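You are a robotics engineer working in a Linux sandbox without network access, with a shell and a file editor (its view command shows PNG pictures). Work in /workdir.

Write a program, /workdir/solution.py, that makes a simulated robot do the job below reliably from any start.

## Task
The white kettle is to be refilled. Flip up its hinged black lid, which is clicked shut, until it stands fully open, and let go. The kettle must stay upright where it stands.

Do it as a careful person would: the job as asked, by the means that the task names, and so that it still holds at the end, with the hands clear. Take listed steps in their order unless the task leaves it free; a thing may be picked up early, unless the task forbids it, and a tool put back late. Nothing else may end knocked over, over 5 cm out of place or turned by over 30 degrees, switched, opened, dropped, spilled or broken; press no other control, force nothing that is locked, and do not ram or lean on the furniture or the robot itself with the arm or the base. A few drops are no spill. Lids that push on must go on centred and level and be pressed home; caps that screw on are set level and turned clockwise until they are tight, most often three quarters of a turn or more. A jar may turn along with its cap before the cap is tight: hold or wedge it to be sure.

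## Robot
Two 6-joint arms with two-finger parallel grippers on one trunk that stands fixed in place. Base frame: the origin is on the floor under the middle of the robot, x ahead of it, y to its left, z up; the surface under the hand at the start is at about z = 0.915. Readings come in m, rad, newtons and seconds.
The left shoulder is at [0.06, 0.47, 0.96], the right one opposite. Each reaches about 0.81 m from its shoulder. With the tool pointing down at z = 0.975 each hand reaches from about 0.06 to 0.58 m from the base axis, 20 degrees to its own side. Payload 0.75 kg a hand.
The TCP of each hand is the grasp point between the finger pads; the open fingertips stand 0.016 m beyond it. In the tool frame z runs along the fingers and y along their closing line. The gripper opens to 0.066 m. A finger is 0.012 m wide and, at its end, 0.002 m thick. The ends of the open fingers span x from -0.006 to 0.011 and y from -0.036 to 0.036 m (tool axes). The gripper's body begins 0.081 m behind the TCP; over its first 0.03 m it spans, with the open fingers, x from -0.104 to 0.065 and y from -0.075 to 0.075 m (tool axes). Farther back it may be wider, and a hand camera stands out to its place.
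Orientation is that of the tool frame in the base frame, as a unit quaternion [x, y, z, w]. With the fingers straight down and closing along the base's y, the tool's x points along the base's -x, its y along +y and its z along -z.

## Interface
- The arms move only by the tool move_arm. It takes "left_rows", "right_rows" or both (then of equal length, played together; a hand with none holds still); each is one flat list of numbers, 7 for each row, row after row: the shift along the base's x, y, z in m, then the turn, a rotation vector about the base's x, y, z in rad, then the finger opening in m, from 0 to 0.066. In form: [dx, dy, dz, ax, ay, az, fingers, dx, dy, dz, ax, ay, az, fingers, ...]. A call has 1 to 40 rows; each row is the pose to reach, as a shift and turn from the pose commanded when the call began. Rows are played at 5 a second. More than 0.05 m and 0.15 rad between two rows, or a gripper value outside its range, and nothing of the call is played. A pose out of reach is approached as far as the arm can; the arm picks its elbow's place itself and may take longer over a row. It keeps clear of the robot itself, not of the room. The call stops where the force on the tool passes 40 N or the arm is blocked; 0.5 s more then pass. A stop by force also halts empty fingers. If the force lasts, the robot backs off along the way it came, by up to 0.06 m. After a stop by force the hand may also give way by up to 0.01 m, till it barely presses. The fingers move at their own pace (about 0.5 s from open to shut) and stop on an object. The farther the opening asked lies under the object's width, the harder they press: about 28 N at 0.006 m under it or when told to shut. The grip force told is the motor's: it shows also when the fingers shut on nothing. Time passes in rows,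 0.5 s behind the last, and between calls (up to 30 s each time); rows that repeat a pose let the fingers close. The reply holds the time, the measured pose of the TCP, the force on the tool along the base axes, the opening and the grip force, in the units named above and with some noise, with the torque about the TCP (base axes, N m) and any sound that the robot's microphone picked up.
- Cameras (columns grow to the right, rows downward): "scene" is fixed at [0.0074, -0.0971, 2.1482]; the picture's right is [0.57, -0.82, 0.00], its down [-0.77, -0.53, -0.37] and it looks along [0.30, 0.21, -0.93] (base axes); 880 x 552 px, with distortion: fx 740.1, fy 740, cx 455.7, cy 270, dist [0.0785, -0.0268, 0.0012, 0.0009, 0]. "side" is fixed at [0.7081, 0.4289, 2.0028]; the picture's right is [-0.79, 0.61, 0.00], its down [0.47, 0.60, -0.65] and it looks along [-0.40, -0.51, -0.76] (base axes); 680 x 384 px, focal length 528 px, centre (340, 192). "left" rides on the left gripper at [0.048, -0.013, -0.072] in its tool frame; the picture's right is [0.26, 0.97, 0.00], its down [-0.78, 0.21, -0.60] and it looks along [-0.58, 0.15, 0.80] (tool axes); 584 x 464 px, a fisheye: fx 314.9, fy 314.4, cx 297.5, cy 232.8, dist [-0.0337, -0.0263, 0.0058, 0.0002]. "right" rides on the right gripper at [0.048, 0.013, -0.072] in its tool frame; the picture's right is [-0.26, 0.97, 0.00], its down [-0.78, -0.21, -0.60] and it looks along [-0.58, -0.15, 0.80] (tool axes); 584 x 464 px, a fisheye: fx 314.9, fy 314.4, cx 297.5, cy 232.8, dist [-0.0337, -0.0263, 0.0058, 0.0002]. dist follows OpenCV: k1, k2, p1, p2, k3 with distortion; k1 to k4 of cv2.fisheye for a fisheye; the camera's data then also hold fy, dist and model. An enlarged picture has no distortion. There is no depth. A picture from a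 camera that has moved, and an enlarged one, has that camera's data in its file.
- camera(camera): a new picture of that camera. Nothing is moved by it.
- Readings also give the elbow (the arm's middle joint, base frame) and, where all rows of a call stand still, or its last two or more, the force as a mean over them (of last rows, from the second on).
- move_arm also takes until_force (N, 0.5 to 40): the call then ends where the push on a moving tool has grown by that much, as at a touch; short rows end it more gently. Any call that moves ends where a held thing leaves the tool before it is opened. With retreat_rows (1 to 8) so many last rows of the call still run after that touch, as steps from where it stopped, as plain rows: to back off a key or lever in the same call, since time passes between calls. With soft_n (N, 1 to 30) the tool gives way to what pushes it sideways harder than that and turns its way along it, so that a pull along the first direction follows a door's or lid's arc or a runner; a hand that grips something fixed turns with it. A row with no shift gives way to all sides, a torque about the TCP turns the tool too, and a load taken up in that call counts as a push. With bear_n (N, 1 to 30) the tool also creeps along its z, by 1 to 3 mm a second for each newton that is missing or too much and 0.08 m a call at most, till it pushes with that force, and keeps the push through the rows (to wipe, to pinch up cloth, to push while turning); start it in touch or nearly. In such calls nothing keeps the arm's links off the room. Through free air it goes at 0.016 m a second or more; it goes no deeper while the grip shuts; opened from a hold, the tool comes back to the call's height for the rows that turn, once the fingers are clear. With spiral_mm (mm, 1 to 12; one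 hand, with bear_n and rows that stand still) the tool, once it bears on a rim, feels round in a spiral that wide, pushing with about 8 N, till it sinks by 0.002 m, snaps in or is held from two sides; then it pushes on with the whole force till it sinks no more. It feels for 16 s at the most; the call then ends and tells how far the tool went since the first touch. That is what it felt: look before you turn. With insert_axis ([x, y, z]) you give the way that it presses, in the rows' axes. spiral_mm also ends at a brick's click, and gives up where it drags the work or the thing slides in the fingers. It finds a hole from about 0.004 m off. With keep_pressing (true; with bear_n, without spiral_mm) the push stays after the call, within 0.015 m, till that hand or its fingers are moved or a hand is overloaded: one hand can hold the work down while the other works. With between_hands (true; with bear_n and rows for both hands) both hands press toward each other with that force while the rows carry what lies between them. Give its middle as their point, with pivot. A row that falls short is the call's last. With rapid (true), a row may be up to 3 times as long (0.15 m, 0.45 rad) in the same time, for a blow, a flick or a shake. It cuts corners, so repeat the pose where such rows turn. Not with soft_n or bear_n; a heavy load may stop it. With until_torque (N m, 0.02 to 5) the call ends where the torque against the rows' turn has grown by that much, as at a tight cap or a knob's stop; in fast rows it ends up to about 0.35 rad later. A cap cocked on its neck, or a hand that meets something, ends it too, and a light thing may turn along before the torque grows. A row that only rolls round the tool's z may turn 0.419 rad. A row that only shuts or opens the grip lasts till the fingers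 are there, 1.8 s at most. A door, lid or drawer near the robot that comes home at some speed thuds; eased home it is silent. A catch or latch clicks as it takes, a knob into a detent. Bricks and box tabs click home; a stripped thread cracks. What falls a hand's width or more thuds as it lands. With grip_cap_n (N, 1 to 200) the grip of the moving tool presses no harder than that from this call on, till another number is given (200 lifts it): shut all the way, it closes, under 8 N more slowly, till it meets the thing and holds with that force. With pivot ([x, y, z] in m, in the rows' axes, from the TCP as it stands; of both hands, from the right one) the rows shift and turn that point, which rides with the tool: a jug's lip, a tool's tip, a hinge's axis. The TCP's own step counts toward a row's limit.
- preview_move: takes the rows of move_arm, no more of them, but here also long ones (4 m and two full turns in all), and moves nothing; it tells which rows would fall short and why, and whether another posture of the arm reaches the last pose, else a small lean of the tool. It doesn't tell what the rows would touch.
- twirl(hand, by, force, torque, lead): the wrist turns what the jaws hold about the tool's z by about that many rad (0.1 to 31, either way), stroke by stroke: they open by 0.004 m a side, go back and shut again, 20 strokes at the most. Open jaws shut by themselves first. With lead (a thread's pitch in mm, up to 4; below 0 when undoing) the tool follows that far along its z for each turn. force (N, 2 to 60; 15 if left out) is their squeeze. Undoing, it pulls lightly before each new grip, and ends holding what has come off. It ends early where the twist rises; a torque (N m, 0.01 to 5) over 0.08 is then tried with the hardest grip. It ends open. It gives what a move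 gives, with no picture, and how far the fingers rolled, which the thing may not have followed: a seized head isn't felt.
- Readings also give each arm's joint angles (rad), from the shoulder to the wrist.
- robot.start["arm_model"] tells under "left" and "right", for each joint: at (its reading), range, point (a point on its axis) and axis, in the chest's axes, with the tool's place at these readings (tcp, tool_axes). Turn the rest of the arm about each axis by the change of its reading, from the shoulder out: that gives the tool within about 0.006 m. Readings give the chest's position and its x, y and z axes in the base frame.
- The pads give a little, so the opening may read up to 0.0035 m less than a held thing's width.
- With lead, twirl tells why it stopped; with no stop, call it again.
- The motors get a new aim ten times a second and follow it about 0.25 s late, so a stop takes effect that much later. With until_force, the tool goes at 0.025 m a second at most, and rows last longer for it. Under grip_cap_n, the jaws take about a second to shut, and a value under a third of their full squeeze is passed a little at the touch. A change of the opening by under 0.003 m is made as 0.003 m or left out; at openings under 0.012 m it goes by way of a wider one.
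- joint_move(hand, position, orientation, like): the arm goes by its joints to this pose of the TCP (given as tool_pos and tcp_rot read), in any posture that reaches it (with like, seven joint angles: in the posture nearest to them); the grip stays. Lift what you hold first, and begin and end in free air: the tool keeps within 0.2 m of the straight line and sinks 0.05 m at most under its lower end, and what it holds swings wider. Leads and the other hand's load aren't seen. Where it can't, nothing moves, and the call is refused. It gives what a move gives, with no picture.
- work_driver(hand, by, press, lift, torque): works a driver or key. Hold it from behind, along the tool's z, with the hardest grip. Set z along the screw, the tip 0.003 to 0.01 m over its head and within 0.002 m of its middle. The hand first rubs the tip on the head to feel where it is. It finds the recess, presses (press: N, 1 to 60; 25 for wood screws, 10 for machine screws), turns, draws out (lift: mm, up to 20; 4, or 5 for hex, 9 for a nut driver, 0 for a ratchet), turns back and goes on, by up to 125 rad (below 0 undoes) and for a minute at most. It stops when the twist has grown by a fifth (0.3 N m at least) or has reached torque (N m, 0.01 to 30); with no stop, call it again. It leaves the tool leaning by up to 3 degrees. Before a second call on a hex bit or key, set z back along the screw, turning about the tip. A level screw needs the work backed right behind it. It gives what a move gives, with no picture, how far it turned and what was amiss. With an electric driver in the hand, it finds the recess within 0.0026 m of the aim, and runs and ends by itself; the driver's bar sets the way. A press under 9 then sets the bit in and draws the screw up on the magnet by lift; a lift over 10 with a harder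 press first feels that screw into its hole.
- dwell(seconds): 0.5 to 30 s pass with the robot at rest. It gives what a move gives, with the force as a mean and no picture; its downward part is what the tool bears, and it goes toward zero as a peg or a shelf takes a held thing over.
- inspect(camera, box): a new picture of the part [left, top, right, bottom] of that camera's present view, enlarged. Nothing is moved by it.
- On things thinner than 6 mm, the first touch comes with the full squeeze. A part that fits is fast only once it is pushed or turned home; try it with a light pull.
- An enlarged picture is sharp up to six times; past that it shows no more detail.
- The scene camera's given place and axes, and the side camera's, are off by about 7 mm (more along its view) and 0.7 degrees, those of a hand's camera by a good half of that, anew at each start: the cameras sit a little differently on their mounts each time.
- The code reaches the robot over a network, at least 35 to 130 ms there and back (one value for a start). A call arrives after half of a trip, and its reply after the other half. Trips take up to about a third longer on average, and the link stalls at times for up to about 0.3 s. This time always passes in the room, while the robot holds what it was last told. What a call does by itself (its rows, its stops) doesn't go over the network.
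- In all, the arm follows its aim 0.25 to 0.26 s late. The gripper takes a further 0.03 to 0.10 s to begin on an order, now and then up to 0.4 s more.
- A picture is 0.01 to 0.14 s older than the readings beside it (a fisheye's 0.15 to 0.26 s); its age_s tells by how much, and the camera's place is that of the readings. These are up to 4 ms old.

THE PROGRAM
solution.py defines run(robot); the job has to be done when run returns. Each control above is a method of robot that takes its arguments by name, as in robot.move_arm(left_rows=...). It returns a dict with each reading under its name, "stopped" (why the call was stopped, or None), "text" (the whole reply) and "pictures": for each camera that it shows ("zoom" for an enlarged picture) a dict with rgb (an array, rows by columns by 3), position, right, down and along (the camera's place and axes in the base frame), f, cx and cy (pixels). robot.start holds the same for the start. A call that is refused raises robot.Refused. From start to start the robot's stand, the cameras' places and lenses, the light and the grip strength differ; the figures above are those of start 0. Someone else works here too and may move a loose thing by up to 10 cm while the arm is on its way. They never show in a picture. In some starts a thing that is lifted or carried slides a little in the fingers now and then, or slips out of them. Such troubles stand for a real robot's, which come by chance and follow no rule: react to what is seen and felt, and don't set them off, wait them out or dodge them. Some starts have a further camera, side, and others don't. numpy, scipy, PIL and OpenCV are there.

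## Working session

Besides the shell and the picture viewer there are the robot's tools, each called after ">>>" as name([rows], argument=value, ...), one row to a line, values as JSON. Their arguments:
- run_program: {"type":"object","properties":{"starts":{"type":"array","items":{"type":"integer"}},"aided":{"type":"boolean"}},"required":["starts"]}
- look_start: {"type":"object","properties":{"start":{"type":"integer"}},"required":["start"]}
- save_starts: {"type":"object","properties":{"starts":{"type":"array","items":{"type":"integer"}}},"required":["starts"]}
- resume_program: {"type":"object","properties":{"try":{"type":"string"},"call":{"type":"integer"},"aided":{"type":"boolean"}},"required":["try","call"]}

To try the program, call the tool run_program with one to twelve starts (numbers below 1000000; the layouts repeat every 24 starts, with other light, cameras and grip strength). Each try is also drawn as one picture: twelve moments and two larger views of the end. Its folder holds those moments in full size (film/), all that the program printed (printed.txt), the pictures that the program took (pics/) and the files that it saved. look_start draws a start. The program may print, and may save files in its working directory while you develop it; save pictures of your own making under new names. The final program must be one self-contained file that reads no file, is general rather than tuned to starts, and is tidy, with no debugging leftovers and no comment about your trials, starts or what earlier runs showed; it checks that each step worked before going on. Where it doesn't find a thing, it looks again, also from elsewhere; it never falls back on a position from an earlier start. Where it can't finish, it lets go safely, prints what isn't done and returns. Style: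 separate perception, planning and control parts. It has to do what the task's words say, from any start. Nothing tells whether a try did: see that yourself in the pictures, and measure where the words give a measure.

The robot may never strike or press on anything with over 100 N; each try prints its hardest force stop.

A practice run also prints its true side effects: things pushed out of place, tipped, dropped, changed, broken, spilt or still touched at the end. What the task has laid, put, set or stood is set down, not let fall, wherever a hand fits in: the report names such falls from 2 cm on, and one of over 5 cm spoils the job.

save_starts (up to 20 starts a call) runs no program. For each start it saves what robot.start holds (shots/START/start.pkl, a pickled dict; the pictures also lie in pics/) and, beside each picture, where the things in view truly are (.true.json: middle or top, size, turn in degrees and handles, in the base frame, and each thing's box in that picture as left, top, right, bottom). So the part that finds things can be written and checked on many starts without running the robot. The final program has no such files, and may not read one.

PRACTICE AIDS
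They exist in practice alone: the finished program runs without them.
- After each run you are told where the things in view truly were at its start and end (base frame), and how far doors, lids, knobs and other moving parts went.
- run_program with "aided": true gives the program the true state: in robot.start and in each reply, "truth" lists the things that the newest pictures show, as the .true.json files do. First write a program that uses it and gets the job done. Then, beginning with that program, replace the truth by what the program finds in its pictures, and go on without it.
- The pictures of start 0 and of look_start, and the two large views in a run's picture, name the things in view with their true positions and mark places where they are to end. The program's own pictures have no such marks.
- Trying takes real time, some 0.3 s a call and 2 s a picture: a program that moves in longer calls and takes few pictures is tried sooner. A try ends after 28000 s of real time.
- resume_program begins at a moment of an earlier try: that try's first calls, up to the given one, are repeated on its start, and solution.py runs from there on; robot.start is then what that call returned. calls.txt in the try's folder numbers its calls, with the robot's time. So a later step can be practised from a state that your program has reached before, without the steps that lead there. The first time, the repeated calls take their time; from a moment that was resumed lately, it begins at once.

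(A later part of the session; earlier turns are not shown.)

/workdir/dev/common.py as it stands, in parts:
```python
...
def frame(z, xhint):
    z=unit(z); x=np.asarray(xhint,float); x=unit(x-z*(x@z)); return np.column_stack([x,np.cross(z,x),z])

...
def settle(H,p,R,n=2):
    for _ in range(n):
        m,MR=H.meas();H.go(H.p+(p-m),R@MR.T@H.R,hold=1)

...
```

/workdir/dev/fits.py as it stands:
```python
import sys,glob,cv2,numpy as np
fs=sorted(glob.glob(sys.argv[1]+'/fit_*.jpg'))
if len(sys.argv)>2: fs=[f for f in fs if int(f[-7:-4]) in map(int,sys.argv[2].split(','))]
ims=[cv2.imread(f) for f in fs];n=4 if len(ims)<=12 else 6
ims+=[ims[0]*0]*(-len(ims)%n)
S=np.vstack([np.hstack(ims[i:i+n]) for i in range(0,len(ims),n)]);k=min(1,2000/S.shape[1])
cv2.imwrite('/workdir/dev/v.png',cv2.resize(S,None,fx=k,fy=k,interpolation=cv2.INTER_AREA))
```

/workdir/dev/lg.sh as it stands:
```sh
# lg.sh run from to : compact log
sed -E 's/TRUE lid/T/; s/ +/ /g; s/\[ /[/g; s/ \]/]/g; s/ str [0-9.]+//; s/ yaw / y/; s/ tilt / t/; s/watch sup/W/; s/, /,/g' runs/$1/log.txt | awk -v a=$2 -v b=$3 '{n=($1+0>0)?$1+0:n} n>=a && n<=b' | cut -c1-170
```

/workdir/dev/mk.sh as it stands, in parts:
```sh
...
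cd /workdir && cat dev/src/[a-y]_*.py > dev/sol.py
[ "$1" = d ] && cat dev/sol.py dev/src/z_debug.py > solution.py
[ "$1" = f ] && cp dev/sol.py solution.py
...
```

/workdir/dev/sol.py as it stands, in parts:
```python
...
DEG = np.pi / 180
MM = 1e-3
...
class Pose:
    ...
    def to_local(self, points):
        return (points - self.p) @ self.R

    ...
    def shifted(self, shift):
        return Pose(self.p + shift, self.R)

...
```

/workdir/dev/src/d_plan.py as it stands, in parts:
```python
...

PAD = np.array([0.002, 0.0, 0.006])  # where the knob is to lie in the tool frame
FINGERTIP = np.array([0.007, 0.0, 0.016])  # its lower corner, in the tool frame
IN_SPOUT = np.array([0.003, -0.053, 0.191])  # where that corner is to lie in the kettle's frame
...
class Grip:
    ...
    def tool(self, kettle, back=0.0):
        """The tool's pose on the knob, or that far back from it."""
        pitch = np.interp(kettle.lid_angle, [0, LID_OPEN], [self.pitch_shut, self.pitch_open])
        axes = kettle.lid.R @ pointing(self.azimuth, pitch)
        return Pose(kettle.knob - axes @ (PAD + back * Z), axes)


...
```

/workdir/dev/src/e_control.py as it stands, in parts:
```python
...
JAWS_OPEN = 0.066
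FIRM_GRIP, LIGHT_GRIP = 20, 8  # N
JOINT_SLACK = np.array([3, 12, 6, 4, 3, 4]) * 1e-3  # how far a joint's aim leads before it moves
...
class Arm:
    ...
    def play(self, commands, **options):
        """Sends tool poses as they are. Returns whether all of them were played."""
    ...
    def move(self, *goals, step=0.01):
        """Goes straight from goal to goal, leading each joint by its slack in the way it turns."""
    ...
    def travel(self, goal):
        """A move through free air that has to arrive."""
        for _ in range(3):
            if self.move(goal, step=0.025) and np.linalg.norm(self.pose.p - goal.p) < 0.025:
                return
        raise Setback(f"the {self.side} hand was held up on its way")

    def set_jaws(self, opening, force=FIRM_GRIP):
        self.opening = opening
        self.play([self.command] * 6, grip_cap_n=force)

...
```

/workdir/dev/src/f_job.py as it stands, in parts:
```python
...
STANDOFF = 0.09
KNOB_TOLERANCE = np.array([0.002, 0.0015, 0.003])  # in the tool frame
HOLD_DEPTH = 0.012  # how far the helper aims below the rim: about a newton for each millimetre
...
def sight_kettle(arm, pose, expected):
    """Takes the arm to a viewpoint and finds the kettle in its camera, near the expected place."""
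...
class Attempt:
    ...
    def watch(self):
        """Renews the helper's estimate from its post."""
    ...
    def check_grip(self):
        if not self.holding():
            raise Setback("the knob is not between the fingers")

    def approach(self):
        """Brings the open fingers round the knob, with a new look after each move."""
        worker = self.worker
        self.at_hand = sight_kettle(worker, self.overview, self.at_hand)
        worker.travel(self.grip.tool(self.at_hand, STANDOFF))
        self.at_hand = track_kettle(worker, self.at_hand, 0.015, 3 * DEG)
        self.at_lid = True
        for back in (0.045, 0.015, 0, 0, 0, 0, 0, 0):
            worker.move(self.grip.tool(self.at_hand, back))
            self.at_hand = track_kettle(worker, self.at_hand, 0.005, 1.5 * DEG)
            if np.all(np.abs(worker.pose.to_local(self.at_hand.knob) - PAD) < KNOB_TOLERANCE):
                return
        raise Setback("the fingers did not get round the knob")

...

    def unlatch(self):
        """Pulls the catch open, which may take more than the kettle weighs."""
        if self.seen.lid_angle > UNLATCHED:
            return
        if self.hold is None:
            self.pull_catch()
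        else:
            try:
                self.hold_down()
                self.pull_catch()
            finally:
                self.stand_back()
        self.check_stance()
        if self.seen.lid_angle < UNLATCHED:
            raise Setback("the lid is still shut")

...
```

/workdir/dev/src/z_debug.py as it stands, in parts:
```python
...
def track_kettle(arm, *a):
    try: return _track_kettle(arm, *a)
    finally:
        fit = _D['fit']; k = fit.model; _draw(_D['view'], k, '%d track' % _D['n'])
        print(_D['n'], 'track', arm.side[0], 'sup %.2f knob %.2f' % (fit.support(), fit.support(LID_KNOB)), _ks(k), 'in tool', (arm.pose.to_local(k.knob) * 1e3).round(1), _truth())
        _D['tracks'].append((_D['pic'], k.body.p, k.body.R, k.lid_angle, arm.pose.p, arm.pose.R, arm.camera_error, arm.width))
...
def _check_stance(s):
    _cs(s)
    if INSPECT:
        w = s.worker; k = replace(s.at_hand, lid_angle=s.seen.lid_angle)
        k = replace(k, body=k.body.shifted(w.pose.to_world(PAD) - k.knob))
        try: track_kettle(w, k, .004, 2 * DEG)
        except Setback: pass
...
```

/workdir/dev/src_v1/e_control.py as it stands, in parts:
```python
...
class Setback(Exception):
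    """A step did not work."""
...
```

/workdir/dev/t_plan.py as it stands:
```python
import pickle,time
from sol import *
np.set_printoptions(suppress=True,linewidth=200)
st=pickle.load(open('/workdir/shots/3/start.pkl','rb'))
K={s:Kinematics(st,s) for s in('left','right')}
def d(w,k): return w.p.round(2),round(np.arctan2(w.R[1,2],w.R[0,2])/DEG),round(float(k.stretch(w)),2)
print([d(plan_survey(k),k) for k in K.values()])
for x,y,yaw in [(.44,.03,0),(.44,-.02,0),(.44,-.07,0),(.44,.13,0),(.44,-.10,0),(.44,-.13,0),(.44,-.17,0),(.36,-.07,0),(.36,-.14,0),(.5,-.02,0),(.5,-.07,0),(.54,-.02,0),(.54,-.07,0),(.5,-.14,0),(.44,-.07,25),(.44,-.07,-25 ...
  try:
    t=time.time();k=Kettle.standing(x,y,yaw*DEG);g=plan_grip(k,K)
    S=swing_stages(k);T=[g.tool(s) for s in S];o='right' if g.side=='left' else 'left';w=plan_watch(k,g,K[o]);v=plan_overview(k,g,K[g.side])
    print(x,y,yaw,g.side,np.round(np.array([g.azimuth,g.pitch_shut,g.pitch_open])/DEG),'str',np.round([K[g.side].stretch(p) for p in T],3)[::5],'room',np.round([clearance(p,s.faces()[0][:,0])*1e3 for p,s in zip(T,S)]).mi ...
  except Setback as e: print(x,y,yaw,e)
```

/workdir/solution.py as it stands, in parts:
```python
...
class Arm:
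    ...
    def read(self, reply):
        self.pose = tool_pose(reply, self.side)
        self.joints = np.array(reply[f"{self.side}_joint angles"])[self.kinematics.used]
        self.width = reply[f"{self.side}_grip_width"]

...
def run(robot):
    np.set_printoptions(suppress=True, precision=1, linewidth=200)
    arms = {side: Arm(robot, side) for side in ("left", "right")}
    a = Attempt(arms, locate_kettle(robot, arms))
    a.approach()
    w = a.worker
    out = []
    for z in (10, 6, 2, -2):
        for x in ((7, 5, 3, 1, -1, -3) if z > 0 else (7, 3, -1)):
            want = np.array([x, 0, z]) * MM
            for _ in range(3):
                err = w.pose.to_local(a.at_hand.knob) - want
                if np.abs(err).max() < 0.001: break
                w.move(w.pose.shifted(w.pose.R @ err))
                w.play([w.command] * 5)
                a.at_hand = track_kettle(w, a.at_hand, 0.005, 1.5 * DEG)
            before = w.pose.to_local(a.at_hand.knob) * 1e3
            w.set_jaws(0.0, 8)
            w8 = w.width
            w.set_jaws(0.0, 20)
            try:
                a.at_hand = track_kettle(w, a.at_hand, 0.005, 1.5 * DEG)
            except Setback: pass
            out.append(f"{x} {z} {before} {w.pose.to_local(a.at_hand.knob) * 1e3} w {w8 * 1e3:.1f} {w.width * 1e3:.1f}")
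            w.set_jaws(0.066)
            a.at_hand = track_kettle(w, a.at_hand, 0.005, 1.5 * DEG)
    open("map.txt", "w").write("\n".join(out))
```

>>> run_program(starts=[7], aided=true)

```text
start 7: the program ran to its end; ended at 437 s after 286 calls; force stops 0; side effects: none; picture: runs/026_start7/film.png
truly, at the start (base frame, m): kettle lid middle [0.439, 0.033, 1.114], turned to -0.0 degrees (shut 0.0, open 82.0); slice of bread middle [0.371, 0.41, 0.922]; slice of bread middle [0.371, 0.55, 0.922]; dispenser tap middle [0.555, -0.6, 1.114], turned to 0.0 degrees (shut 0.0, open 50.0); toaster browning dial middle [0.521, 0.52, 0.953], turned to 100.0 degrees (shut 0.0, open 250.0); toaster cancel button middle [0.525, 0.58, 0.953], slid to -0.0 (shut 0.0, open 0.002); cereal dispenser knob middle [0.551, -0.25, 1.067], turned to -0.0 degrees (shut 0.0, open 360.0); toaster lever middle [0.631, 0.55, 1.041], slid to -0.0 (shut 0.0, open 0.076); toaster middle [0.662, 0.55, 1.01], turned -90.0 degrees; iced tea dispenser middle [0.658, -0.6, 1.079], turned -90.0 degrees; dispenser lid middle [0.68, -0.6, 1.258], turned 90.0 degrees; cereal dispenser middle [0.64, -0.25, 1.1], turned -90.0 degrees
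truly, at the end (base frame, m): kettle lid middle [0.438, 0.031, 1.114], turned to -0.0 degrees (shut 0.0, open 82.0); kettle middle [0.439, 0.059, 1.013], turned 88.0 degrees; kettle switch middle [0.537, 0.08, 0.937], turned to 0.0 degrees (shut 0.0, open 14.0); dispenser tap middle [0.555, -0.6, 1.114], turned to 0.0 degrees (shut 0.0, open 50.0); cereal dispenser knob middle [0.551, -0.25, 1.067], turned to -0.0 degrees (shut 0.0, open 360.0); kettle base middle [0.63, 0.188, 0.926], turned -90.0 degrees; cereal dispenser middle [0.64, -0.25, 1.1], turned -90.0 degrees; iced tea dispenser middle [0.658, -0.6, 1.079], turned -90.0 degrees; dispenser lid middle [0.68, -0.6, 1.258], turned 90.0 degrees; kettle plug middle [0.887, 0.03, 1.1], turned -90.0 degrees; kettle base cord middle [0.833, 0.09, 0.947]
truly, parts that move: kettle lid turns from 0 (shut) to 82 (open) degrees: -0 at the start, -0 to 0.1 on the way, -0 at the end; dispenser tap turns from 0 (shut) to 50 (open) degrees: 0 at the start, 0 to 0 on the way, 0 at the end; toaster browning dial turns from 0 (shut) to 250 (open) degrees: 100 at the start, 100 to 100 on the way, 100 at the end; toaster cancel button slides from 0 (shut) to 2 (open) mm: -0 at the start, -0 to -0 on the way, -0 at the end; cereal dispenser knob turns from 0 (shut) to 360 (open) degrees: -0 at the start, -0 to -0 on the way, -0 at the end; toaster lever slides from 0 (shut) to 76 (open) mm: -0 at the start, -0 to -0 on the way, -0 at the end; kettle switch turns from 0 (shut) to 14 (open) degrees: -0 at the start, -0 to -0 on the way, 0 at the end
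```

```bash
cd /workdir && cat runs/026_start7/map.txt
```

```text
7 10 [ 7.3 -0.2  9.8] [ 6.6  0.3 10.2] w 23.3 22.8
5 10 [ 5.  -0.7  9.8] [3.7 0.6 8.9] w 23.5 23.0
3 10 [ 2.  -0.2  9.6] [ 2.1  0.6 10.3] w 23.5 23.0
1 10 [1.5 0.6 9.9] [1.8 0.4 9.9] w 23.5 23.0
-1 10 [-0.7 -0.3 10. ] [ 2.   0.5 11. ] w 23.5 23.0
-3 10 [-3.6  0.4 10.2] [-1.7  0.5 10.9] w 23.5 23.0
7 6 [7.1 0.8 6.5] [6.9 0.5 5.9] w 23.0 22.8
5 6 [4.4 0.6 6.2] [5.5 0.3 7.9] w 23.5 23.0
3 6 [3.6 0.1 6.5] [2.7 0.6 5.5] w 23.3 22.8
1 6 [2.2 0.5 6.3] [4.  0.4 8. ] w 23.5 23.0
-1 6 [-2.2  0.5  5.3] [-0.6  0.5  7.1] w 23.5 23.0
-3 6 [-2.6 -0.6  6.1] [-3.9  0.4  4.9] w 23.5 22.8
7 2 [ 6.7 -0.   2.1] [5.3 0.4 1.3] w 20.9 20.6
5 2 [5.6 2.6 1.9] [3.7 0.4 2.1] w 21.4 20.9
3 2 [2.7 0.3 2.2] [4.  0.5 3.5] w 22.6 22.1
1 2 [ 0.1 -2.   2.4] [1.8 0.6 3.7] w 22.8 22.3
-1 2 [-0.6 -0.6  2.3] [-0.4  0.4  1.4] w 22.1 21.6
-3 2 [-3.9  0.   1.5] [-2.9  0.5  2.8] w 22.8 22.1
7 -2 [ 6.6  0.1 -2.9] [ 5.6  0.6 -3.8] w 20.2 19.7
3 -2 [ 4.4  0.2 -0.7] [4.5 0.7 0.2] w 20.6 20.4
-1 -2 [-2.2 -0.3 -2.2] [-1.4  0.4 -0.1] w 20.9 20.4
```

```bash
cd /workdir && python3 - <<'E'
s=open('solution.py').read()
s=s.replace('''    for z in (10, 6, 2, -2):
        for x in ((7, 5, 3, 1, -1, -3) if z > 0 else (7, 3, -1)):''','''    for z, xs in ((11, (-4, -5.5, -7, 7, 8, 9, 10)), (13, (1.5, 6)), (15, (1.5, -3)), (17, (1.5,)), (19, (1.5,))):
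        for x in xs:''')
open('solution.py','w').write(s)
E
```

```text
(no output)
```

>>> run_program(starts=[7], aided=true)

```text
start 7: the program ran to its end; ended at 258 s after 162 calls; force stops 0; side effects: none; picture: runs/027_start7/film.png
truly, at the start (base frame, m): kettle lid middle [0.439, 0.033, 1.114], turned to -0.0 degrees (shut 0.0, open 82.0); slice of bread middle [0.371, 0.41, 0.922]; slice of bread middle [0.371, 0.55, 0.922]; dispenser tap middle [0.555, -0.6, 1.114], turned to 0.0 degrees (shut 0.0, open 50.0); toaster browning dial middle [0.521, 0.52, 0.953], turned to 100.0 degrees (shut 0.0, open 250.0); toaster cancel button middle [0.525, 0.58, 0.953], slid to -0.0 (shut 0.0, open 0.002); cereal dispenser knob middle [0.551, -0.25, 1.067], turned to -0.0 degrees (shut 0.0, open 360.0); toaster lever middle [0.631, 0.55, 1.041], slid to -0.0 (shut 0.0, open 0.076); toaster middle [0.662, 0.55, 1.01], turned -90.0 degrees; iced tea dispenser middle [0.658, -0.6, 1.079], turned -90.0 degrees; dispenser lid middle [0.68, -0.6, 1.258], turned 90.0 degrees; cereal dispenser middle [0.64, -0.25, 1.1], turned -90.0 degrees
truly, at the end (base frame, m): kettle lid middle [0.439, 0.026, 1.114], turned to -0.0 degrees (shut 0.0, open 82.0); kettle middle [0.437, 0.054, 1.013], turned 94.0 degrees; kettle switch middle [0.531, 0.085, 0.937], turned to 0.0 degrees (shut 0.0, open 14.0); dispenser tap middle [0.555, -0.6, 1.114], turned to 0.0 degrees (shut 0.0, open 50.0); cereal dispenser knob middle [0.551, -0.25, 1.067], turned to -0.0 degrees (shut 0.0, open 360.0); kettle base middle [0.63, 0.188, 0.926], turned -90.0 degrees; cereal dispenser middle [0.64, -0.25, 1.1], turned -90.0 degrees; iced tea dispenser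 middle [0.658, -0.6, 1.079], turned -90.0 degrees; dispenser lid middle [0.68, -0.6, 1.258], turned 90.0 degrees
truly, parts that move: kettle lid turns from 0 (shut) to 82 (open) degrees: -0 at the start, -0 to -0 on the way, -0 at the end; dispenser tap turns from 0 (shut) to 50 (open) degrees: 0 at the start, 0 to 0 on the way, 0 at the end; toaster browning dial turns from 0 (shut) to 250 (open) degrees: 100 at the start, 100 to 100 on the way, 100 at the end; toaster cancel button slides from 0 (shut) to 2 (open) mm: -0 at the start, -0 to -0 on the way, -0 at the end; cereal dispenser knob turns from 0 (shut) to 360 (open) degrees: -0 at the start, -0 to -0 on the way, -0 at the end; toaster lever slides from 0 (shut) to 76 (open) mm: -0 at the start, -0 to -0 on the way, -0 at the end; kettle switch turns from 0 (shut) to 14 (open) degrees: -0 at the start, -0 to -0 on the way, 0 at the end
```

```bash
cd /workdir && cat runs/027_start7/map.txt
```

```text
-4 11 [-1.1  3.1 11.8] [-0.5  0.5 12.9] w 23.5 23.0
-5.5 11 [-4.  -0.1 11.9] [-2.5  0.4 12.8] w 23.5 23.0
-7 11 [-7.7 -0.6 11. ] [-7.   0.8 12.1] w 23.0 22.6
7 11 [ 7.  -0.8 11.6] [ 7.2  0.4 11.7] w 22.8 22.3
8 11 [ 7.3 -0.6 11.3] [ 7.6  0.6 11. ] w 22.6 22.1
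9 11 [ 8.4 -0.8 11.8] [ 8.8  0.8 11.5] w 21.6 21.4
10 11 [ 9.9 -0.5 10.8] [11.7  0.7  9.7] w 19.7 19.2
1.5 13 [ 2.4 -0.  13. ] [ 0.   0.6 12.6] w 23.5 23.0
6 13 [ 4.5 -1.6 13. ] [ 3.8  0.4 12.6] w 23.5 23.0
1.5 15 [ 2.4 -0.3 14.9] [ 1.9  0.8 15.2] w 23.5 23.0
-3 15 [-1.4  2.1 15.9] [ 1.8  0.6 17. ] w 22.8 22.3
1.5 17 [ 1.6  0.6 17. ] [ 1.7  0.7 16.9] w 22.8 22.3
1.5 19 [ 4.2  1.9 20.8] [ 5.1  0.4 26.9] w 0.0 0.0
```

```bash
cd /workdir && python3 - <<'E'
def sub(f,a,b):
    s=open(f).read(); assert s.count(a)==1,(f,a,s.count(a)); open(f,'w').write(s.replace(a,b))
D='dev/src/d_plan.py';E='dev/src/e_control.py';F='dev/src/f_job.py';Z='dev/src/z_debug.py'
sub(D,'PAD = np.array([0.002, 0.0, 0.006])  # where the knob is to lie in the tool frame','PAD = np.array([0.0, 0.0, 0.01])  # between the middles of the finger pads, in the tool frame')
sub(D,'FINGERTIP = np.array([0.007, 0.0, 0.016])  # its lower corner, in the tool frame','FINGERTIP = np.array([0.007, 0.0, 0.016])  # the lower corner of the shut fingers, likewise')
sub(E,'FIRM_GRIP, LIGHT_GRIP = 20, 8  # N','FIRM_GRIP, LIGHT_GRIP = 20, 10  # N')
sub(E,'''    def set_jaws(self''','''    def settle(self):
        """Waits until the joints have stopped creeping toward their aim."""
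        for _ in range(6):
            before = self.pose
            self.play([self.command] * 2)
            if np.linalg.norm(self.pose.p - before.p) < 0.4 * MM:
                return

    def set_jaws(self''')
sub(F,'KNOB_TOLERANCE = np.array([0.002, 0.0015, 0.003])  # in the tool frame','KNOB_TOLERANCE = 0.002')
s=open(F).read();a=s.index('    def approach(self):');b=s.index('    def unlatch(self):')
s=s[:a]+'''    def knob_miss(self):
        """How far the knob lies from the middle of the worker's pads, in the tool frame."""
        self.worker.settle()
        self.at_hand = track_kettle(self.worker, self.at_hand, 0.005, 1.5 * DEG)
        return self.worker.pose.to_local(self.at_hand.knob) - PAD

    def approach(self):
        """Brings the open fingers round the knob, with a new look after each move."""
        worker = self.worker
        self.at_hand = sight_kettle(worker, self.overview, self.at_hand)
        worker.travel(self.grip.tool(self.at_hand, STANDOFF))
        self.at_hand = track_kettle(worker, self.at_hand, 0.015, 3 * DEG)
        self.at_lid = True
        for back in (0.045, 0.015):
            worker.move(self.grip.tool(self.at_hand, back))
            miss = self.knob_miss()
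        for _ in range(8):
            worker.move(worker.pose.shifted(worker.pose.R @ miss))
            miss = self.knob_miss()
            if np.abs(miss).max() < KNOB_TOLERANCE:
                return
        raise Setback("the fingers did not get round the knob")

    def take_knob(self):
        self.watch()
        self.rest = self.seen
        self.worker.set_jaws(0.0)
        self.check_grip()
        if np.abs(self.knob_miss()).max() > 2 * KNOB_TOLERANCE:
            raise Setback("the knob lies too near the edge of the pads")
        self.trail.append(self.worker.pose)

'''+s[b:]
open(F,'w').write(s)
sub(Z,"w = s.worker; k = replace(s.at_hand, lid_angle=s.seen.lid_angle)","w = s.worker; w.play([w.command]); k = replace(s.at_hand, lid_angle=s.seen.lid_angle)")
E
sh dev/mk.sh d; (cd dev; python3 t_plan.py)
```

```text
[(array([0.24, 0.25, 1.17]), -60, 0.43), (array([ 0.24, -0.25,  1.17]), 60, 0.43)]
0.44 0.03 0 left [-48.  30.  80.] str [0.497 0.453] room 17.0 watch [ 0.25 -0.06  1.15] 35 0.49 over [0.28 0.16 1.16] -50 0.47 0.9s
0.44 -0.02 0 left [-54.  30.  80.] str [0.53  0.474] room 17.0 watch [ 0.24 -0.1   1.15] 30 0.47 over [0.3  0.13 1.16] -55 0.49 0.8s
0.44 -0.07 0 left [-54.  22.  80.] str [0.541 0.498] room 9.0 watch [ 0.24 -0.15  1.15] 30 0.44 over [0.3  0.08 1.16] -55 0.52 0.6s
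0.44 0.13 0 left [-42.  30.  65.] str [0.439 0.378] room 17.0 watch [0.26 0.02 1.15] 40 0.55 over [0.26 0.23 1.16] -40 0.43 1.0s
0.44 -0.1 0 left [-54.  22.  80.] str [0.563 0.514] room 9.0 watch [ 0.24 -0.18  1.15] 30 0.42 over [0.3  0.05 1.16] -55 0.54 0.5s
0.44 -0.13 0 right [-18.  22.  20.] str [0.503 0.56 ] room 8.0 watch [0.42 0.18 1.18] -95 0.55 over [ 0.24 -0.08  1.16] -5 0.55 0.4s
0.44 -0.17 0 right [-18.  22.  20.] str [0.473 0.525] room 8.0 watch [0.38 0.18 1.19] -90 0.53 over [ 0.25 -0.1   1.16] -10 0.54 0.5s
0.36 -0.07 0 left [-60.  30.  80.] str [0.529 0.445] room 17.0 watch [ 0.16 -0.15  1.15] 30 0.44 over [0.23 0.09 1.16] -60 0.49 0.8s
0.36 -0.14 0 right [-18.  22.  20.] str [0.47  0.529] room 8.0 watch [0.39 0.17 1.18] -105 0.55 over [ 0.16 -0.09  1.16] -5 0.54 0.6s
0.5 -0.02 0 left [-48.  22.  65.] str [0.538 0.479] room 9.0 watch [ 0.31 -0.11  1.15] 35 0.47 over [0.34 0.11 1.16] -50 0.51 0.5s
0.5 -0.07 0 left [-54.  22.  65.] str [0.573 0.507] room 9.0 watch [ 0.3  -0.15  1.15] 30 0.46 over [0.36 0.08 1.16] -55 0.54 0.4s
0.54 -0.02 0 left [-48.  22.  65.] str [0.562 0.511] room 9.0 watch [ 0.35 -0.11  1.15] 35 0.49 over [0.38 0.11 1.16] -50 0.53 0.4s
0.54 -0.07 0 the lid is out of reach
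0.5 -0.14 0 right [-18.  22.  20.] str [0.522 0.575] room 8.0 watch [0.41 0.21 1.19] -85 0.54 over [ 0.3  -0.11  1.16] 0 0.54 0.4s
0.44 -0.07 25 right [-12.  22.  20.] str [0.471 0.517] room 8.0 watch [0.42 0.19 1.16] -95 0.54 over [ 0.24 -0.09  1.16] 15 0.52 0.7s
0.44 -0.07 -25 left [-30.  22.  50.] str [0.537 0.5  ] room 9.0 watch [ 0.18 -0.07  1.16] 10 0.52 over [0.3  0.08 1.16] -55 0.52 0.6s
```

>>> run_program(starts=[45,41,50,0], aided=true)

```text
start 45: the program ran to its end; ended at 127 s after 85 calls; force stops 0; side effects: none; picture: runs/028_start45/film.png
truly, at the start (base frame, m): kettle lid middle [0.439, -0.017, 1.114], turned to -0.0 degrees (shut 0.0, open 82.0); slice of bread middle [0.371, 0.5, 0.922]; slice of bread middle [0.371, 0.36, 0.922]; toaster browning dial middle [0.521, 0.47, 0.953], turned to 100.0 degrees (shut 0.0, open 250.0); toaster cancel button middle [0.525, 0.53, 0.953], slid to -0.0 (shut 0.0, open 0.002); dispenser tap middle [0.555, -0.65, 1.114], turned to 0.0 degrees (shut 0.0, open 50.0); cereal dispenser knob middle [0.551, -0.3, 1.067], turned to -0.0 degrees (shut 0.0, open 360.0); toaster lever middle [0.631, 0.5, 1.041], slid to -0.0 (shut 0.0, open 0.076); toaster middle [0.662, 0.5, 1.01], turned -90.0 degrees; cereal dispenser middle [0.64, -0.3, 1.1], turned -90.0 degrees; iced tea dispenser middle [0.658, -0.65, 1.079], turned -90.0 degrees; dispenser lid middle [0.68, -0.65, 1.258], turned 90.0 degrees
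truly, at the end (base frame, m): kettle lid middle [0.441, 0.033, 1.171], turned to 81.7 degrees (shut 0.0, open 82.0); slice of bread middle [0.371, 0.5, 0.922]; slice of bread middle [0.371, 0.36, 0.922]; toaster browning dial middle [0.521, 0.47, 0.953], turned to 100.0 degrees (shut 0.0, open 250.0); toaster cancel button middle [0.525, 0.53, 0.953], slid to -0.0 (shut 0.0, open 0.002); dispenser tap middle [0.555, -0.65, 1.114], turned to 0.0 degrees (shut 0.0, open 50.0); cereal dispenser knob middle [0.551, -0.3, 1.067], turned to -0.0 degrees (shut 0.0, open 360.0); toaster lever middle [0.631, 0.5, 1.041], slid to -0.0 (shut 0.0, open 0.076); toaster middle [0.662, 0.5, 1.01], turned -90.0 degrees; cereal dispenser middle [0.64, -0.3, 1.1], turned -90.0 degrees; iced tea dispenser middle [0.658, -0.65, 1.079], turned -90.0 degrees; dispenser lid middle [0.68, -0.65, 1.258], turned 90.0 degrees
truly, parts that move: kettle lid turns from 0 (shut) to 82 (open) degrees: -0 at the start, -0 to 82 on the way, 81.7 at the end; toaster browning dial turns from 0 (shut) to 250 (open) degrees: 100 at the start, 100 to 100 on the way, 100 at the end; toaster cancel button slides from 0 (shut) to 2 (open) mm: -0 at the start, -0 to -0 on the way, -0 at the end; dispenser tap turns from 0 (shut) to 50 (open) degrees: 0 at the start, 0 to 0 on the way, 0 at the end; cereal dispenser knob turns from 0 (shut) to 360 (open) degrees: -0 at the start, -0 to -0 on the way, -0 at the end; toaster lever slides from 0 (shut) to 76 (open) mm: -0 at the start, -0 to -0 on the way, -0 at the end; kettle switch turns from 0 (shut) to 14 (open) degrees: -0 at the start, -0 to -0 on the way, 0 at the end
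85 Done: the lid stands fully open, the kettle is upright and the hands are clear.

start 41: the program ran to its end; ended at 135 s after 86 calls; force stops 0; side effects: none; picture: runs/028_start41/film.png
truly, at the start (base frame, m): kettle lid middle [0.439, -0.017, 1.114], turned to -0.0 degrees (shut 0.0, open 82.0); slice of bread middle [0.371, 0.5, 0.922]; slice of bread middle [0.371, 0.36, 0.922]; toaster browning dial middle [0.521, 0.47, 0.953], turned to 100.0 degrees (shut 0.0, open 250.0); toaster cancel button middle [0.525, 0.53, 0.953], slid to -0.0 (shut 0.0, open 0.002); dispenser tap middle [0.555, -0.65, 1.114], turned to 0.0 degrees (shut 0.0, open 50.0); cereal dispenser knob middle [0.551, -0.3, 1.067], turned to -0.0 degrees (shut 0.0, open 360.0); toaster lever middle [0.631, 0.5, 1.041], slid to -0.0 (shut 0.0, open 0.076); toaster middle [0.662, 0.5, 1.01], turned -90.0 degrees; cereal dispenser middle [0.64, -0.3, 1.1], turned -90.0 degrees; iced tea dispenser middle [0.658, -0.65, 1.079], turned -90.0 degrees; dispenser lid middle [0.68, -0.65, 1.258], turned 90.0 degrees
truly, at the end (base frame, m): kettle lid middle [0.44, 0.039, 1.171], turned to 82.0 degrees (shut 0.0, open 82.0); slice of bread middle [0.371, 0.5, 0.922]; slice of bread middle [0.371, 0.36, 0.922]; toaster browning dial middle [0.521, 0.47, 0.953], turned to 100.0 degrees (shut 0.0, open 250.0); toaster cancel button middle [0.525, 0.53, 0.953], slid to -0.0 (shut 0.0, open 0.002); cereal dispenser knob middle [0.551, -0.3, 1.067], turned to -0.0 degrees (shut 0.0, open 360.0); dispenser tap middle [0.555, -0.65, 1.114], turned to 0.0 degrees (shut 0.0, open 50.0); toaster lever middle [0.631, 0.5, 1.041], slid to -0.0 (shut 0.0, open 0.076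); toaster middle [0.662, 0.5, 1.01], turned -90.0 degrees; cereal dispenser middle [0.64, -0.3, 1.1], turned -90.0 degrees; iced tea dispenser middle [0.658, -0.65, 1.079], turned -90.0 degrees; dispenser lid middle [0.68, -0.65, 1.258], turned 90.0 degrees
truly, parts that move: kettle lid turns from 0 (shut) to 82 (open) degrees: -0 at the start, -0 to 82 on the way, 82 at the end; toaster browning dial turns from 0 (shut) to 250 (open) degrees: 100 at the start, 100 to 100 on the way, 100 at the end; toaster cancel button slides from 0 (shut) to 2 (open) mm: -0 at the start, -0 to -0 on the way, -0 at the end; dispenser tap turns from 0 (shut) to 50 (open) degrees: 0 at the start, 0 to 0 on the way, 0 at the end; cereal dispenser knob turns from 0 (shut) to 360 (open) degrees: -0 at the start, -0 to -0 on the way, -0 at the end; toaster lever slides from 0 (shut) to 76 (open) mm: -0 at the start, -0 to -0 on the way, -0 at the end; kettle switch turns from 0 (shut) to 14 (open) degrees: -0 at the start, -0 to -0 on the way, 0 at the end; snack cupboard drawer slides from 0 (shut) to 420 (open) mm: 0 at the start, 0 to 0 on the way, 0 at the end
86 Done: the lid stands fully open, the kettle is upright and the hands are clear.

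start 50: the program ran to its end; ended at 345 s after 171 calls; force stops 0; side effects: none; picture: runs/028_start50/film.png
truly, at the start (base frame, m): kettle lid middle [0.439, -0.017, 1.114], turned to -0.0 degrees (shut 0.0, open 82.0); slice of bread middle [0.371, 0.5, 0.922]; slice of bread middle [0.371, 0.36, 0.922]; toaster browning dial middle [0.521, 0.47, 0.953], turned to 100.0 degrees (shut 0.0, open 250.0); dispenser tap middle [0.555, -0.65, 1.114], turned to 0.0 degrees (shut 0.0, open 50.0); toaster cancel button middle [0.525, 0.53, 0.953], slid to -0.0 (shut 0.0, open 0.002); cereal dispenser knob middle [0.551, -0.3, 1.067], turned to -0.0 degrees (shut 0.0, open 360.0); toaster lever middle [0.631, 0.5, 1.041], slid to -0.0 (shut 0.0, open 0.076); toaster middle [0.662, 0.5, 1.01], turned -90.0 degrees; cereal dispenser middle [0.64, -0.3, 1.1], turned -90.0 degrees; iced tea dispenser middle [0.658, -0.65, 1.079], turned -90.0 degrees; dispenser lid middle [0.68, -0.65, 1.258], turned 90.0 degrees
truly, at the end (base frame, m): kettle lid middle [0.44, -0.018, 1.114], turned to -0.0 degrees (shut 0.0, open 82.0); slice of bread middle [0.371, 0.5, 0.922]; slice of bread middle [0.371, 0.36, 0.922]; toaster browning dial middle [0.521, 0.47, 0.953], turned to 100.0 degrees (shut 0.0, open 250.0); dispenser tap middle [0.555, -0.65, 1.114], turned to 0.0 degrees (shut 0.0, open 50.0); toaster cancel button middle [0.525, 0.53, 0.953], slid to -0.0 (shut 0.0, open 0.002); cereal dispenser knob middle [0.551, -0.3, 1.067], turned to -0.0 degrees (shut 0.0, open 360.0); toaster lever middle [0.631, 0.5, 1.041], slid to -0.0 (shut 0.0, open 0.076); toaster middle [0.662, 0.5, 1.01], turned -90.0 degrees; cereal dispenser middle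 [0.64, -0.3, 1.1], turned -90.0 degrees; iced tea dispenser middle [0.658, -0.65, 1.079], turned -90.0 degrees; dispenser lid middle [0.68, -0.65, 1.258], turned 90.0 degrees
truly, parts that move: kettle lid turns from 0 (shut) to 82 (open) degrees: -0 at the start, -0 to -0 on the way, -0 at the end; toaster browning dial turns from 0 (shut) to 250 (open) degrees: 100 at the start, 100 to 100 on the way, 100 at the end; dispenser tap turns from 0 (shut) to 50 (open) degrees: 0 at the start, 0 to 0 on the way, 0 at the end; toaster cancel button slides from 0 (shut) to 2 (open) mm: -0 at the start, -0 to -0 on the way, -0 at the end; cereal dispenser knob turns from 0 (shut) to 360 (open) degrees: -0 at the start, -0 to -0 on the way, -0 at the end; toaster lever slides from 0 (shut) to 76 (open) mm: -0 at the start, -0 to -0 on the way, -0 at the end; kettle switch turns from 0 (shut) to 14 (open) degrees: -0 at the start, -0 to -0 on the way, 0 at the end
36 Setback: the right camera lost sight of the kettle.
70 Setback: the right camera lost sight of the kettle.
103 Setback: the right camera lost sight of the kettle.
137 Setback: the right camera lost sight of the kettle.
171 Setback: the right camera lost sight of the kettle.
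171 Not done: the kettle's lid could not be left standing fully open.

start 0: the program ran to its end; ended at 138 s after 87 calls; force stops 0; side effects: none; picture: runs/028_start0/film.png
truly, at the start (base frame, m): kettle lid middle [0.439, -0.067, 1.114], turned to -0.0 degrees (shut 0.0, open 82.0); slice of bread middle [0.371, 0.45, 0.922]; cereal dispenser knob middle [0.551, -0.35, 1.067], turned to -0.0 degrees (shut 0.0, open 360.0); slice of bread middle [0.371, 0.31, 0.922]; toaster cancel button middle [0.525, 0.48, 0.953], slid to -0.0 (shut 0.0, open 0.002); toaster browning dial middle [0.521, 0.42, 0.953], turned to 100.0 degrees (shut 0.0, open 250.0); toaster lever middle [0.631, 0.45, 1.041], slid to -0.0 (shut 0.0, open 0.076); cereal dispenser middle [0.64, -0.35, 1.1], turned -90.0 degrees; toaster middle [0.662, 0.45, 1.01], turned -90.0 degrees; iced tea dispenser middle [0.658, -0.7, 1.079], turned -90.0 degrees; breakfast drawers top drawer middle [0.491, -0.451, 0.754], slid to 0.0 (shut 0.0, open 0.42)
truly, at the end (base frame, m): kettle lid middle [0.439, -0.015, 1.171], turned to 82.0 degrees (shut 0.0, open 82.0); slice of bread middle [0.371, 0.45, 0.922]; cereal dispenser knob middle [0.551, -0.35, 1.067], turned to -0.0 degrees (shut 0.0, open 360.0); slice of bread middle [0.371, 0.31, 0.922]; toaster cancel button middle [0.525, 0.48, 0.953], slid to -0.0 (shut 0.0, open 0.002); toaster browning dial middle [0.521, 0.42, 0.953], turned to 100.0 degrees (shut 0.0, open 250.0); toaster lever middle [0.631, 0.45, 1.041], slid to -0.0 (shut 0.0, open 0.076); cereal dispenser middle [0.64, -0.35, 1.1], turned -90.0 degrees; toaster middle [0.662, 0.45, 1.01], turned -90.0 degrees; iced tea dispenser middle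 [0.658, -0.7, 1.079], turned -90.0 degrees; breakfast drawers top drawer middle [0.491, -0.451, 0.754], slid to 0.0 (shut 0.0, open 0.42)
truly, parts that move: kettle lid turns from 0 (shut) to 82 (open) degrees: -0 at the start, -0 to 82 on the way, 82 at the end; cereal dispenser knob turns from 0 (shut) to 360 (open) degrees: -0 at the start, -0 to -0 on the way, -0 at the end; toaster cancel button slides from 0 (shut) to 2 (open) mm: -0 at the start, -0 to -0 on the way, -0 at the end; toaster browning dial turns from 0 (shut) to 250 (open) degrees: 100 at the start, 100 to 100 on the way, 100 at the end; toaster lever slides from 0 (shut) to 76 (open) mm: -0 at the start, -0 to -0 on the way, -0 at the end; breakfast drawers top drawer slides from 0 (shut) to 420 (open) mm: 0 at the start, 0 to 0 on the way, 0 at the end; kettle switch turns from 0 (shut) to 14 (open) degrees: -0 at the start, -0 to -0 on the way, 0 at the end
87 Done: the lid stands fully open, the kettle is upright and the hands are clear.
```

```bash
cd /workdir && cat > dev/lc.sh <<'E'
sh dev/lg.sh $1 $2 $3 | sed -E 's/ knob \[[^]]*\] rot \[[^]]*\]//'
E
sh dev/lc.sh 028_start50 1 36; for s in 45 41 0; do echo == $s; sh dev/lc.sh 028_start$s 10 90 | grep "track l" | sed -E 's/.*(lid [^ ]*) in tool (\[[^]]*\]).*k (\[[^]]*\]) (y[0-9.]*).*/\1 \2 \3 \4/' | tr '\n' ';'; done; python3 dev/fits.py runs/028_start50 $(grep "track r" runs/028_start50/log.txt | head -4 | awk '{printf $1","}')5
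```

```text
1 search_kettle sup 0.67 lid -0.6 3.6s T -0.0 k None yNone tNone
plan left [-54. 26. 65.] post [0.25 -0.11 1.15] overview [0.3 0.11 1.16]
2 move r err [-0.5 1.1 -8.] [-0.8 0.7 -0.1] lead [-3 6 -4 24 -3 -26] F 5 w 0.066 g 0.1 
3 find_fingers sup 0.69 [3.7 3.8 -3.5] 2.6s T -0.0 k [0.44,0.011,1.013] y90.0 t0
4 move r err [-1.3 0.7 -1.] [-0. -0. 0.8] lead [-5 9 -22 13 11 -8] F 16 w 0.066 g 0.1 
5 search_kettle sup 0.68 lid -0.1 2.2s T -0.0 k [0.44,0.011,1.013] y90.0 t0
6 move l err [-0.4 -1.6 -6.4] [0.5 0.4 0.] lead [-1 6 -15 16 1 -16] F 12 w 0.066 g 0.2 
7 find_fingers sup 0.71 [11.7 -8.9 -7.6] 2.7s T -0.0 k [0.44,0.011,1.013] y90.0 t0
8 move l err [-1.3 -0.1 0.2] [-0.4 -0. -0.4] lead [-1 12 -23 3 15 -3] F 17 w 0.066 g 0.0 
9 search_kettle sup 0.66 lid 0.4 2.4s T -0.0 k [0.44,0.011,1.013] y90.0 t0
10 move l err [2. -0.3 -2.5] [0.4 0.2 0.2] lead [-6 5 -6 6 4 -6] F 7 w 0.066 g 0.0 
11 track l sup 0.68 knob 0.67 lid 0.0 in tool [-2.4 -10.9 95.7] T -0.0 k [0.44,0.011,1.013] y90.0 t0
12 move l err [0.4 -0.6 -1.7] [-0.1 0. -0.2] lead [1 3 -22 3 12 -4] F 17 w 0.066 g 0.0 
14 track l sup 0.67 knob 0.65 lid -0.0 in tool [0.1 -1. 52.8] T -0.0 k [0.44,0.011,1.013] y90.0 t0
15 move l err [-0.1 0.5 -0.4] [0.2 0.1 0.] lead [2 2 -20 -4 11 4] F 19 w 0.066 g 0.0 
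17 track l sup 0.67 knob 0.71 lid -0.2 in tool [-0.5 -0.7 25.5] T -0.0 k [0.44,0.011,1.013] y90.0 t0
18 move l err [-0.1 0.5 -1.6] [0.2 0.1 -0.] lead [2 3 -22 -3 10 4] F 19 w 0.066 g 0.1 
20 track l sup 0.70 knob 0.73 lid -0.2 in tool [-0.8 -0.4 8.8] T -0.0 k [0.44,0.011,1.013] y90.0 t0
21 W 0.65 lid 0.63 LID -0.3 foot [0. 0. 0.] rot [0. 0. 0.] T -0.0 k [0.44,0.011,1.013] y90.0 t0
24 track l sup 0.68 knob 0.72 lid -0.3 in tool [1.5 0.8 8.1] T -0.0 k [0.44,0.011,1.013] y90.0 t0
26 move r err [2. -2.8 0.3] [0.6 -0.3 -0.6] lead [-5 7 -23 -3 13 4] F 15 w 0.0 g 0.1 
27 track r sup 0.29 knob 0.17 lid -0.2 in tool [-44.2 26.4 88.2] T -0.0 k [0.44,0.011,1.013] y90.0 t0
28 move r err [2.3 0.5 0.4] [-0.1 0.2 -0.2] lead [-5 -24 -1 4 12 -5] F 15 w 0.0 g 0.0 
30 move r err [0.6 -0.1 4.] [0.3 -1. -0.3] lead [-3 7 -17 7 4 1] F 16 w 0.0658 g 0.0 
31 move l err [0.1 -0.2 0.] [-0.1 -0. -0.2] lead [-2 -2 -15 16 16 -14] F 7 w 0.0229 g 18.5 
33 move l err [0.5 -1.7 -6.1] [-0. 0.3 0.] lead [-4 -32 -13 16 25 -19] F 18 w 0.066 g 0.0 
34 move l err [-2.8 1.4 4.5] [-0.4 0.7 -0.9] lead [4 -27 -15 0 9 1] F 7 w 0.066 g 0.1 
35 move l err [-2.7 2.2 5.1] [0.5 -0.8 -0.] lead [1 9 -7 0 4 -1] F 15 w 0.066 g 0.0 
36 move r err [0.3 -0.8 3.] [0.6 -0.7 -0.] lead [3 10 -9 -3 5 1] F 14 w 0.0658 g 0.1 
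Setback: the right camera lost sight of the kettle.
== 45
lid -0.2 [0. -1. 97.5] [0.44,0.011,1.013] y90.0;lid -0.4 [1.4 0.7 52.9] [0.44,0.011,1.013] y90.0;lid -0.5 [-1.2 -3.2 26.2] [0.44,0.011,1.013] y90.0;lid -0.6 [-0.9 0.3 8.7] [0.44,0.011,1.013] y90.0;lid -0.6 [-0.2 0.2 8.2] [0.44,0.011,1.013] y90.0;lid 11.1 [0.1 0.6 9.5] [0.439,0.01,1.013] y89.0;lid 24.1 [-0. 0.4 8.5] [0.438,0.008,1.013] y91.0;lid 35.6 [-0. 0.2 7.7] [0.438,0.007,1.013] y91.0;lid 45.6 [0.4 0.5 7.8] [0.439,0.008,1.013] y91.0;lid 55.1 [0.3 0.3 8.] [0.439,0.008,1.013] y90.0;lid 65.1 [0.5 1.1 7.8] [0.439,0.009,1.013] y90.0;lid 76.2 [0.8 0.7 7.7] [0.44,0.011,1.013] y88.0;lid 81.6 [1.2 1. 7.4] [0.441,0.012,1.013] y88.0;== 41
lid -0.3 [-2.2 7.9 99.7] [0.44,0.011,1.013] y90.0;lid -0.4 [-1.4 2.3 53.] [0.44,0.011,1.013] y90.0;lid -0.7 [-2.8 0.5 24.1] [0.44,0.011,1.013] y90.0;lid -0.8 [-0.5 0.8 9.4] [0.44,0.011,1.013] y90.0;lid -0.8 [0.9 0.2 9.2] [0.44,0.011,1.013] y90.0;lid 9.8 [1.5 0.9 9.8] [0.438,0.011,1.013] y91.0;lid 21.9 [1.2 0.7 9.3] [0.438,0.01,1.013] y92.0;lid 32.4 [0.9 0.3 9.] [0.438,0.01,1.013] y93.0;lid 42.4 [0.9 0.6 9.3] [0.438,0.009,1.013] y93.0;lid 50.4 [0.5 0.8 10.] [0.438,0.01,1.013] y92.0;lid 59.1 [0.8 0.9 9.8] [0.439,0.011,1.013] y92.0;lid 68.9 [0.4 1.5 10.2] [0.439,0.012,1.014] y91.0;lid 76.2 [0.5 0.4 10.1] [0.439,0.017,1.013] y87.0;lid 81.3 [0.7 1. 10.4] [0.439,0.017,1.013] y86.0;== 0
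lid -0.1 [-5. 11.4 99.8] [0.44,-0.039,1.013] y90.0;lid -0.4 [-1.2 1.4 52.9] [0.44,-0.039,1.013] y90.0;lid -0.9 [0.4 3.2 25.4] [0.44,-0.039,1.013] y90.0;lid -1.2 [-1.6 -0.2 10.] [0.44,-0.039,1.013] y90.0;lid -1.4 [-0.4 0.5 9.7] [0.44,-0.039,1.013] y90.0;lid 10.9 [0.8 0.9 9.9] [0.439,-0.039,1.013] y91.0;lid 23.3 [0.4 1. 9.1] [0.438,-0.041,1.013] y92.0;lid 33.4 [0.2 1.1 8.7] [0.438,-0.041,1.013] y92.0;lid 43.1 [0.2 0.9 8.8] [0.438,-0.041,1.013] y92.0;lid 53.6 [0.2 0.9 8.9] [0.438,-0.041,1.013] y92.0;lid 62.4 [-0.1 1.2 8.7] [0.439,-0.039,1.013] y91.0;lid 72.6 [0.4 1.6 8.3] [0.439,-0.038,1.013] y90.0;lid 81.2 [1. 1.7 9.] [0.439,-0.037,1.013] y89.0;
```

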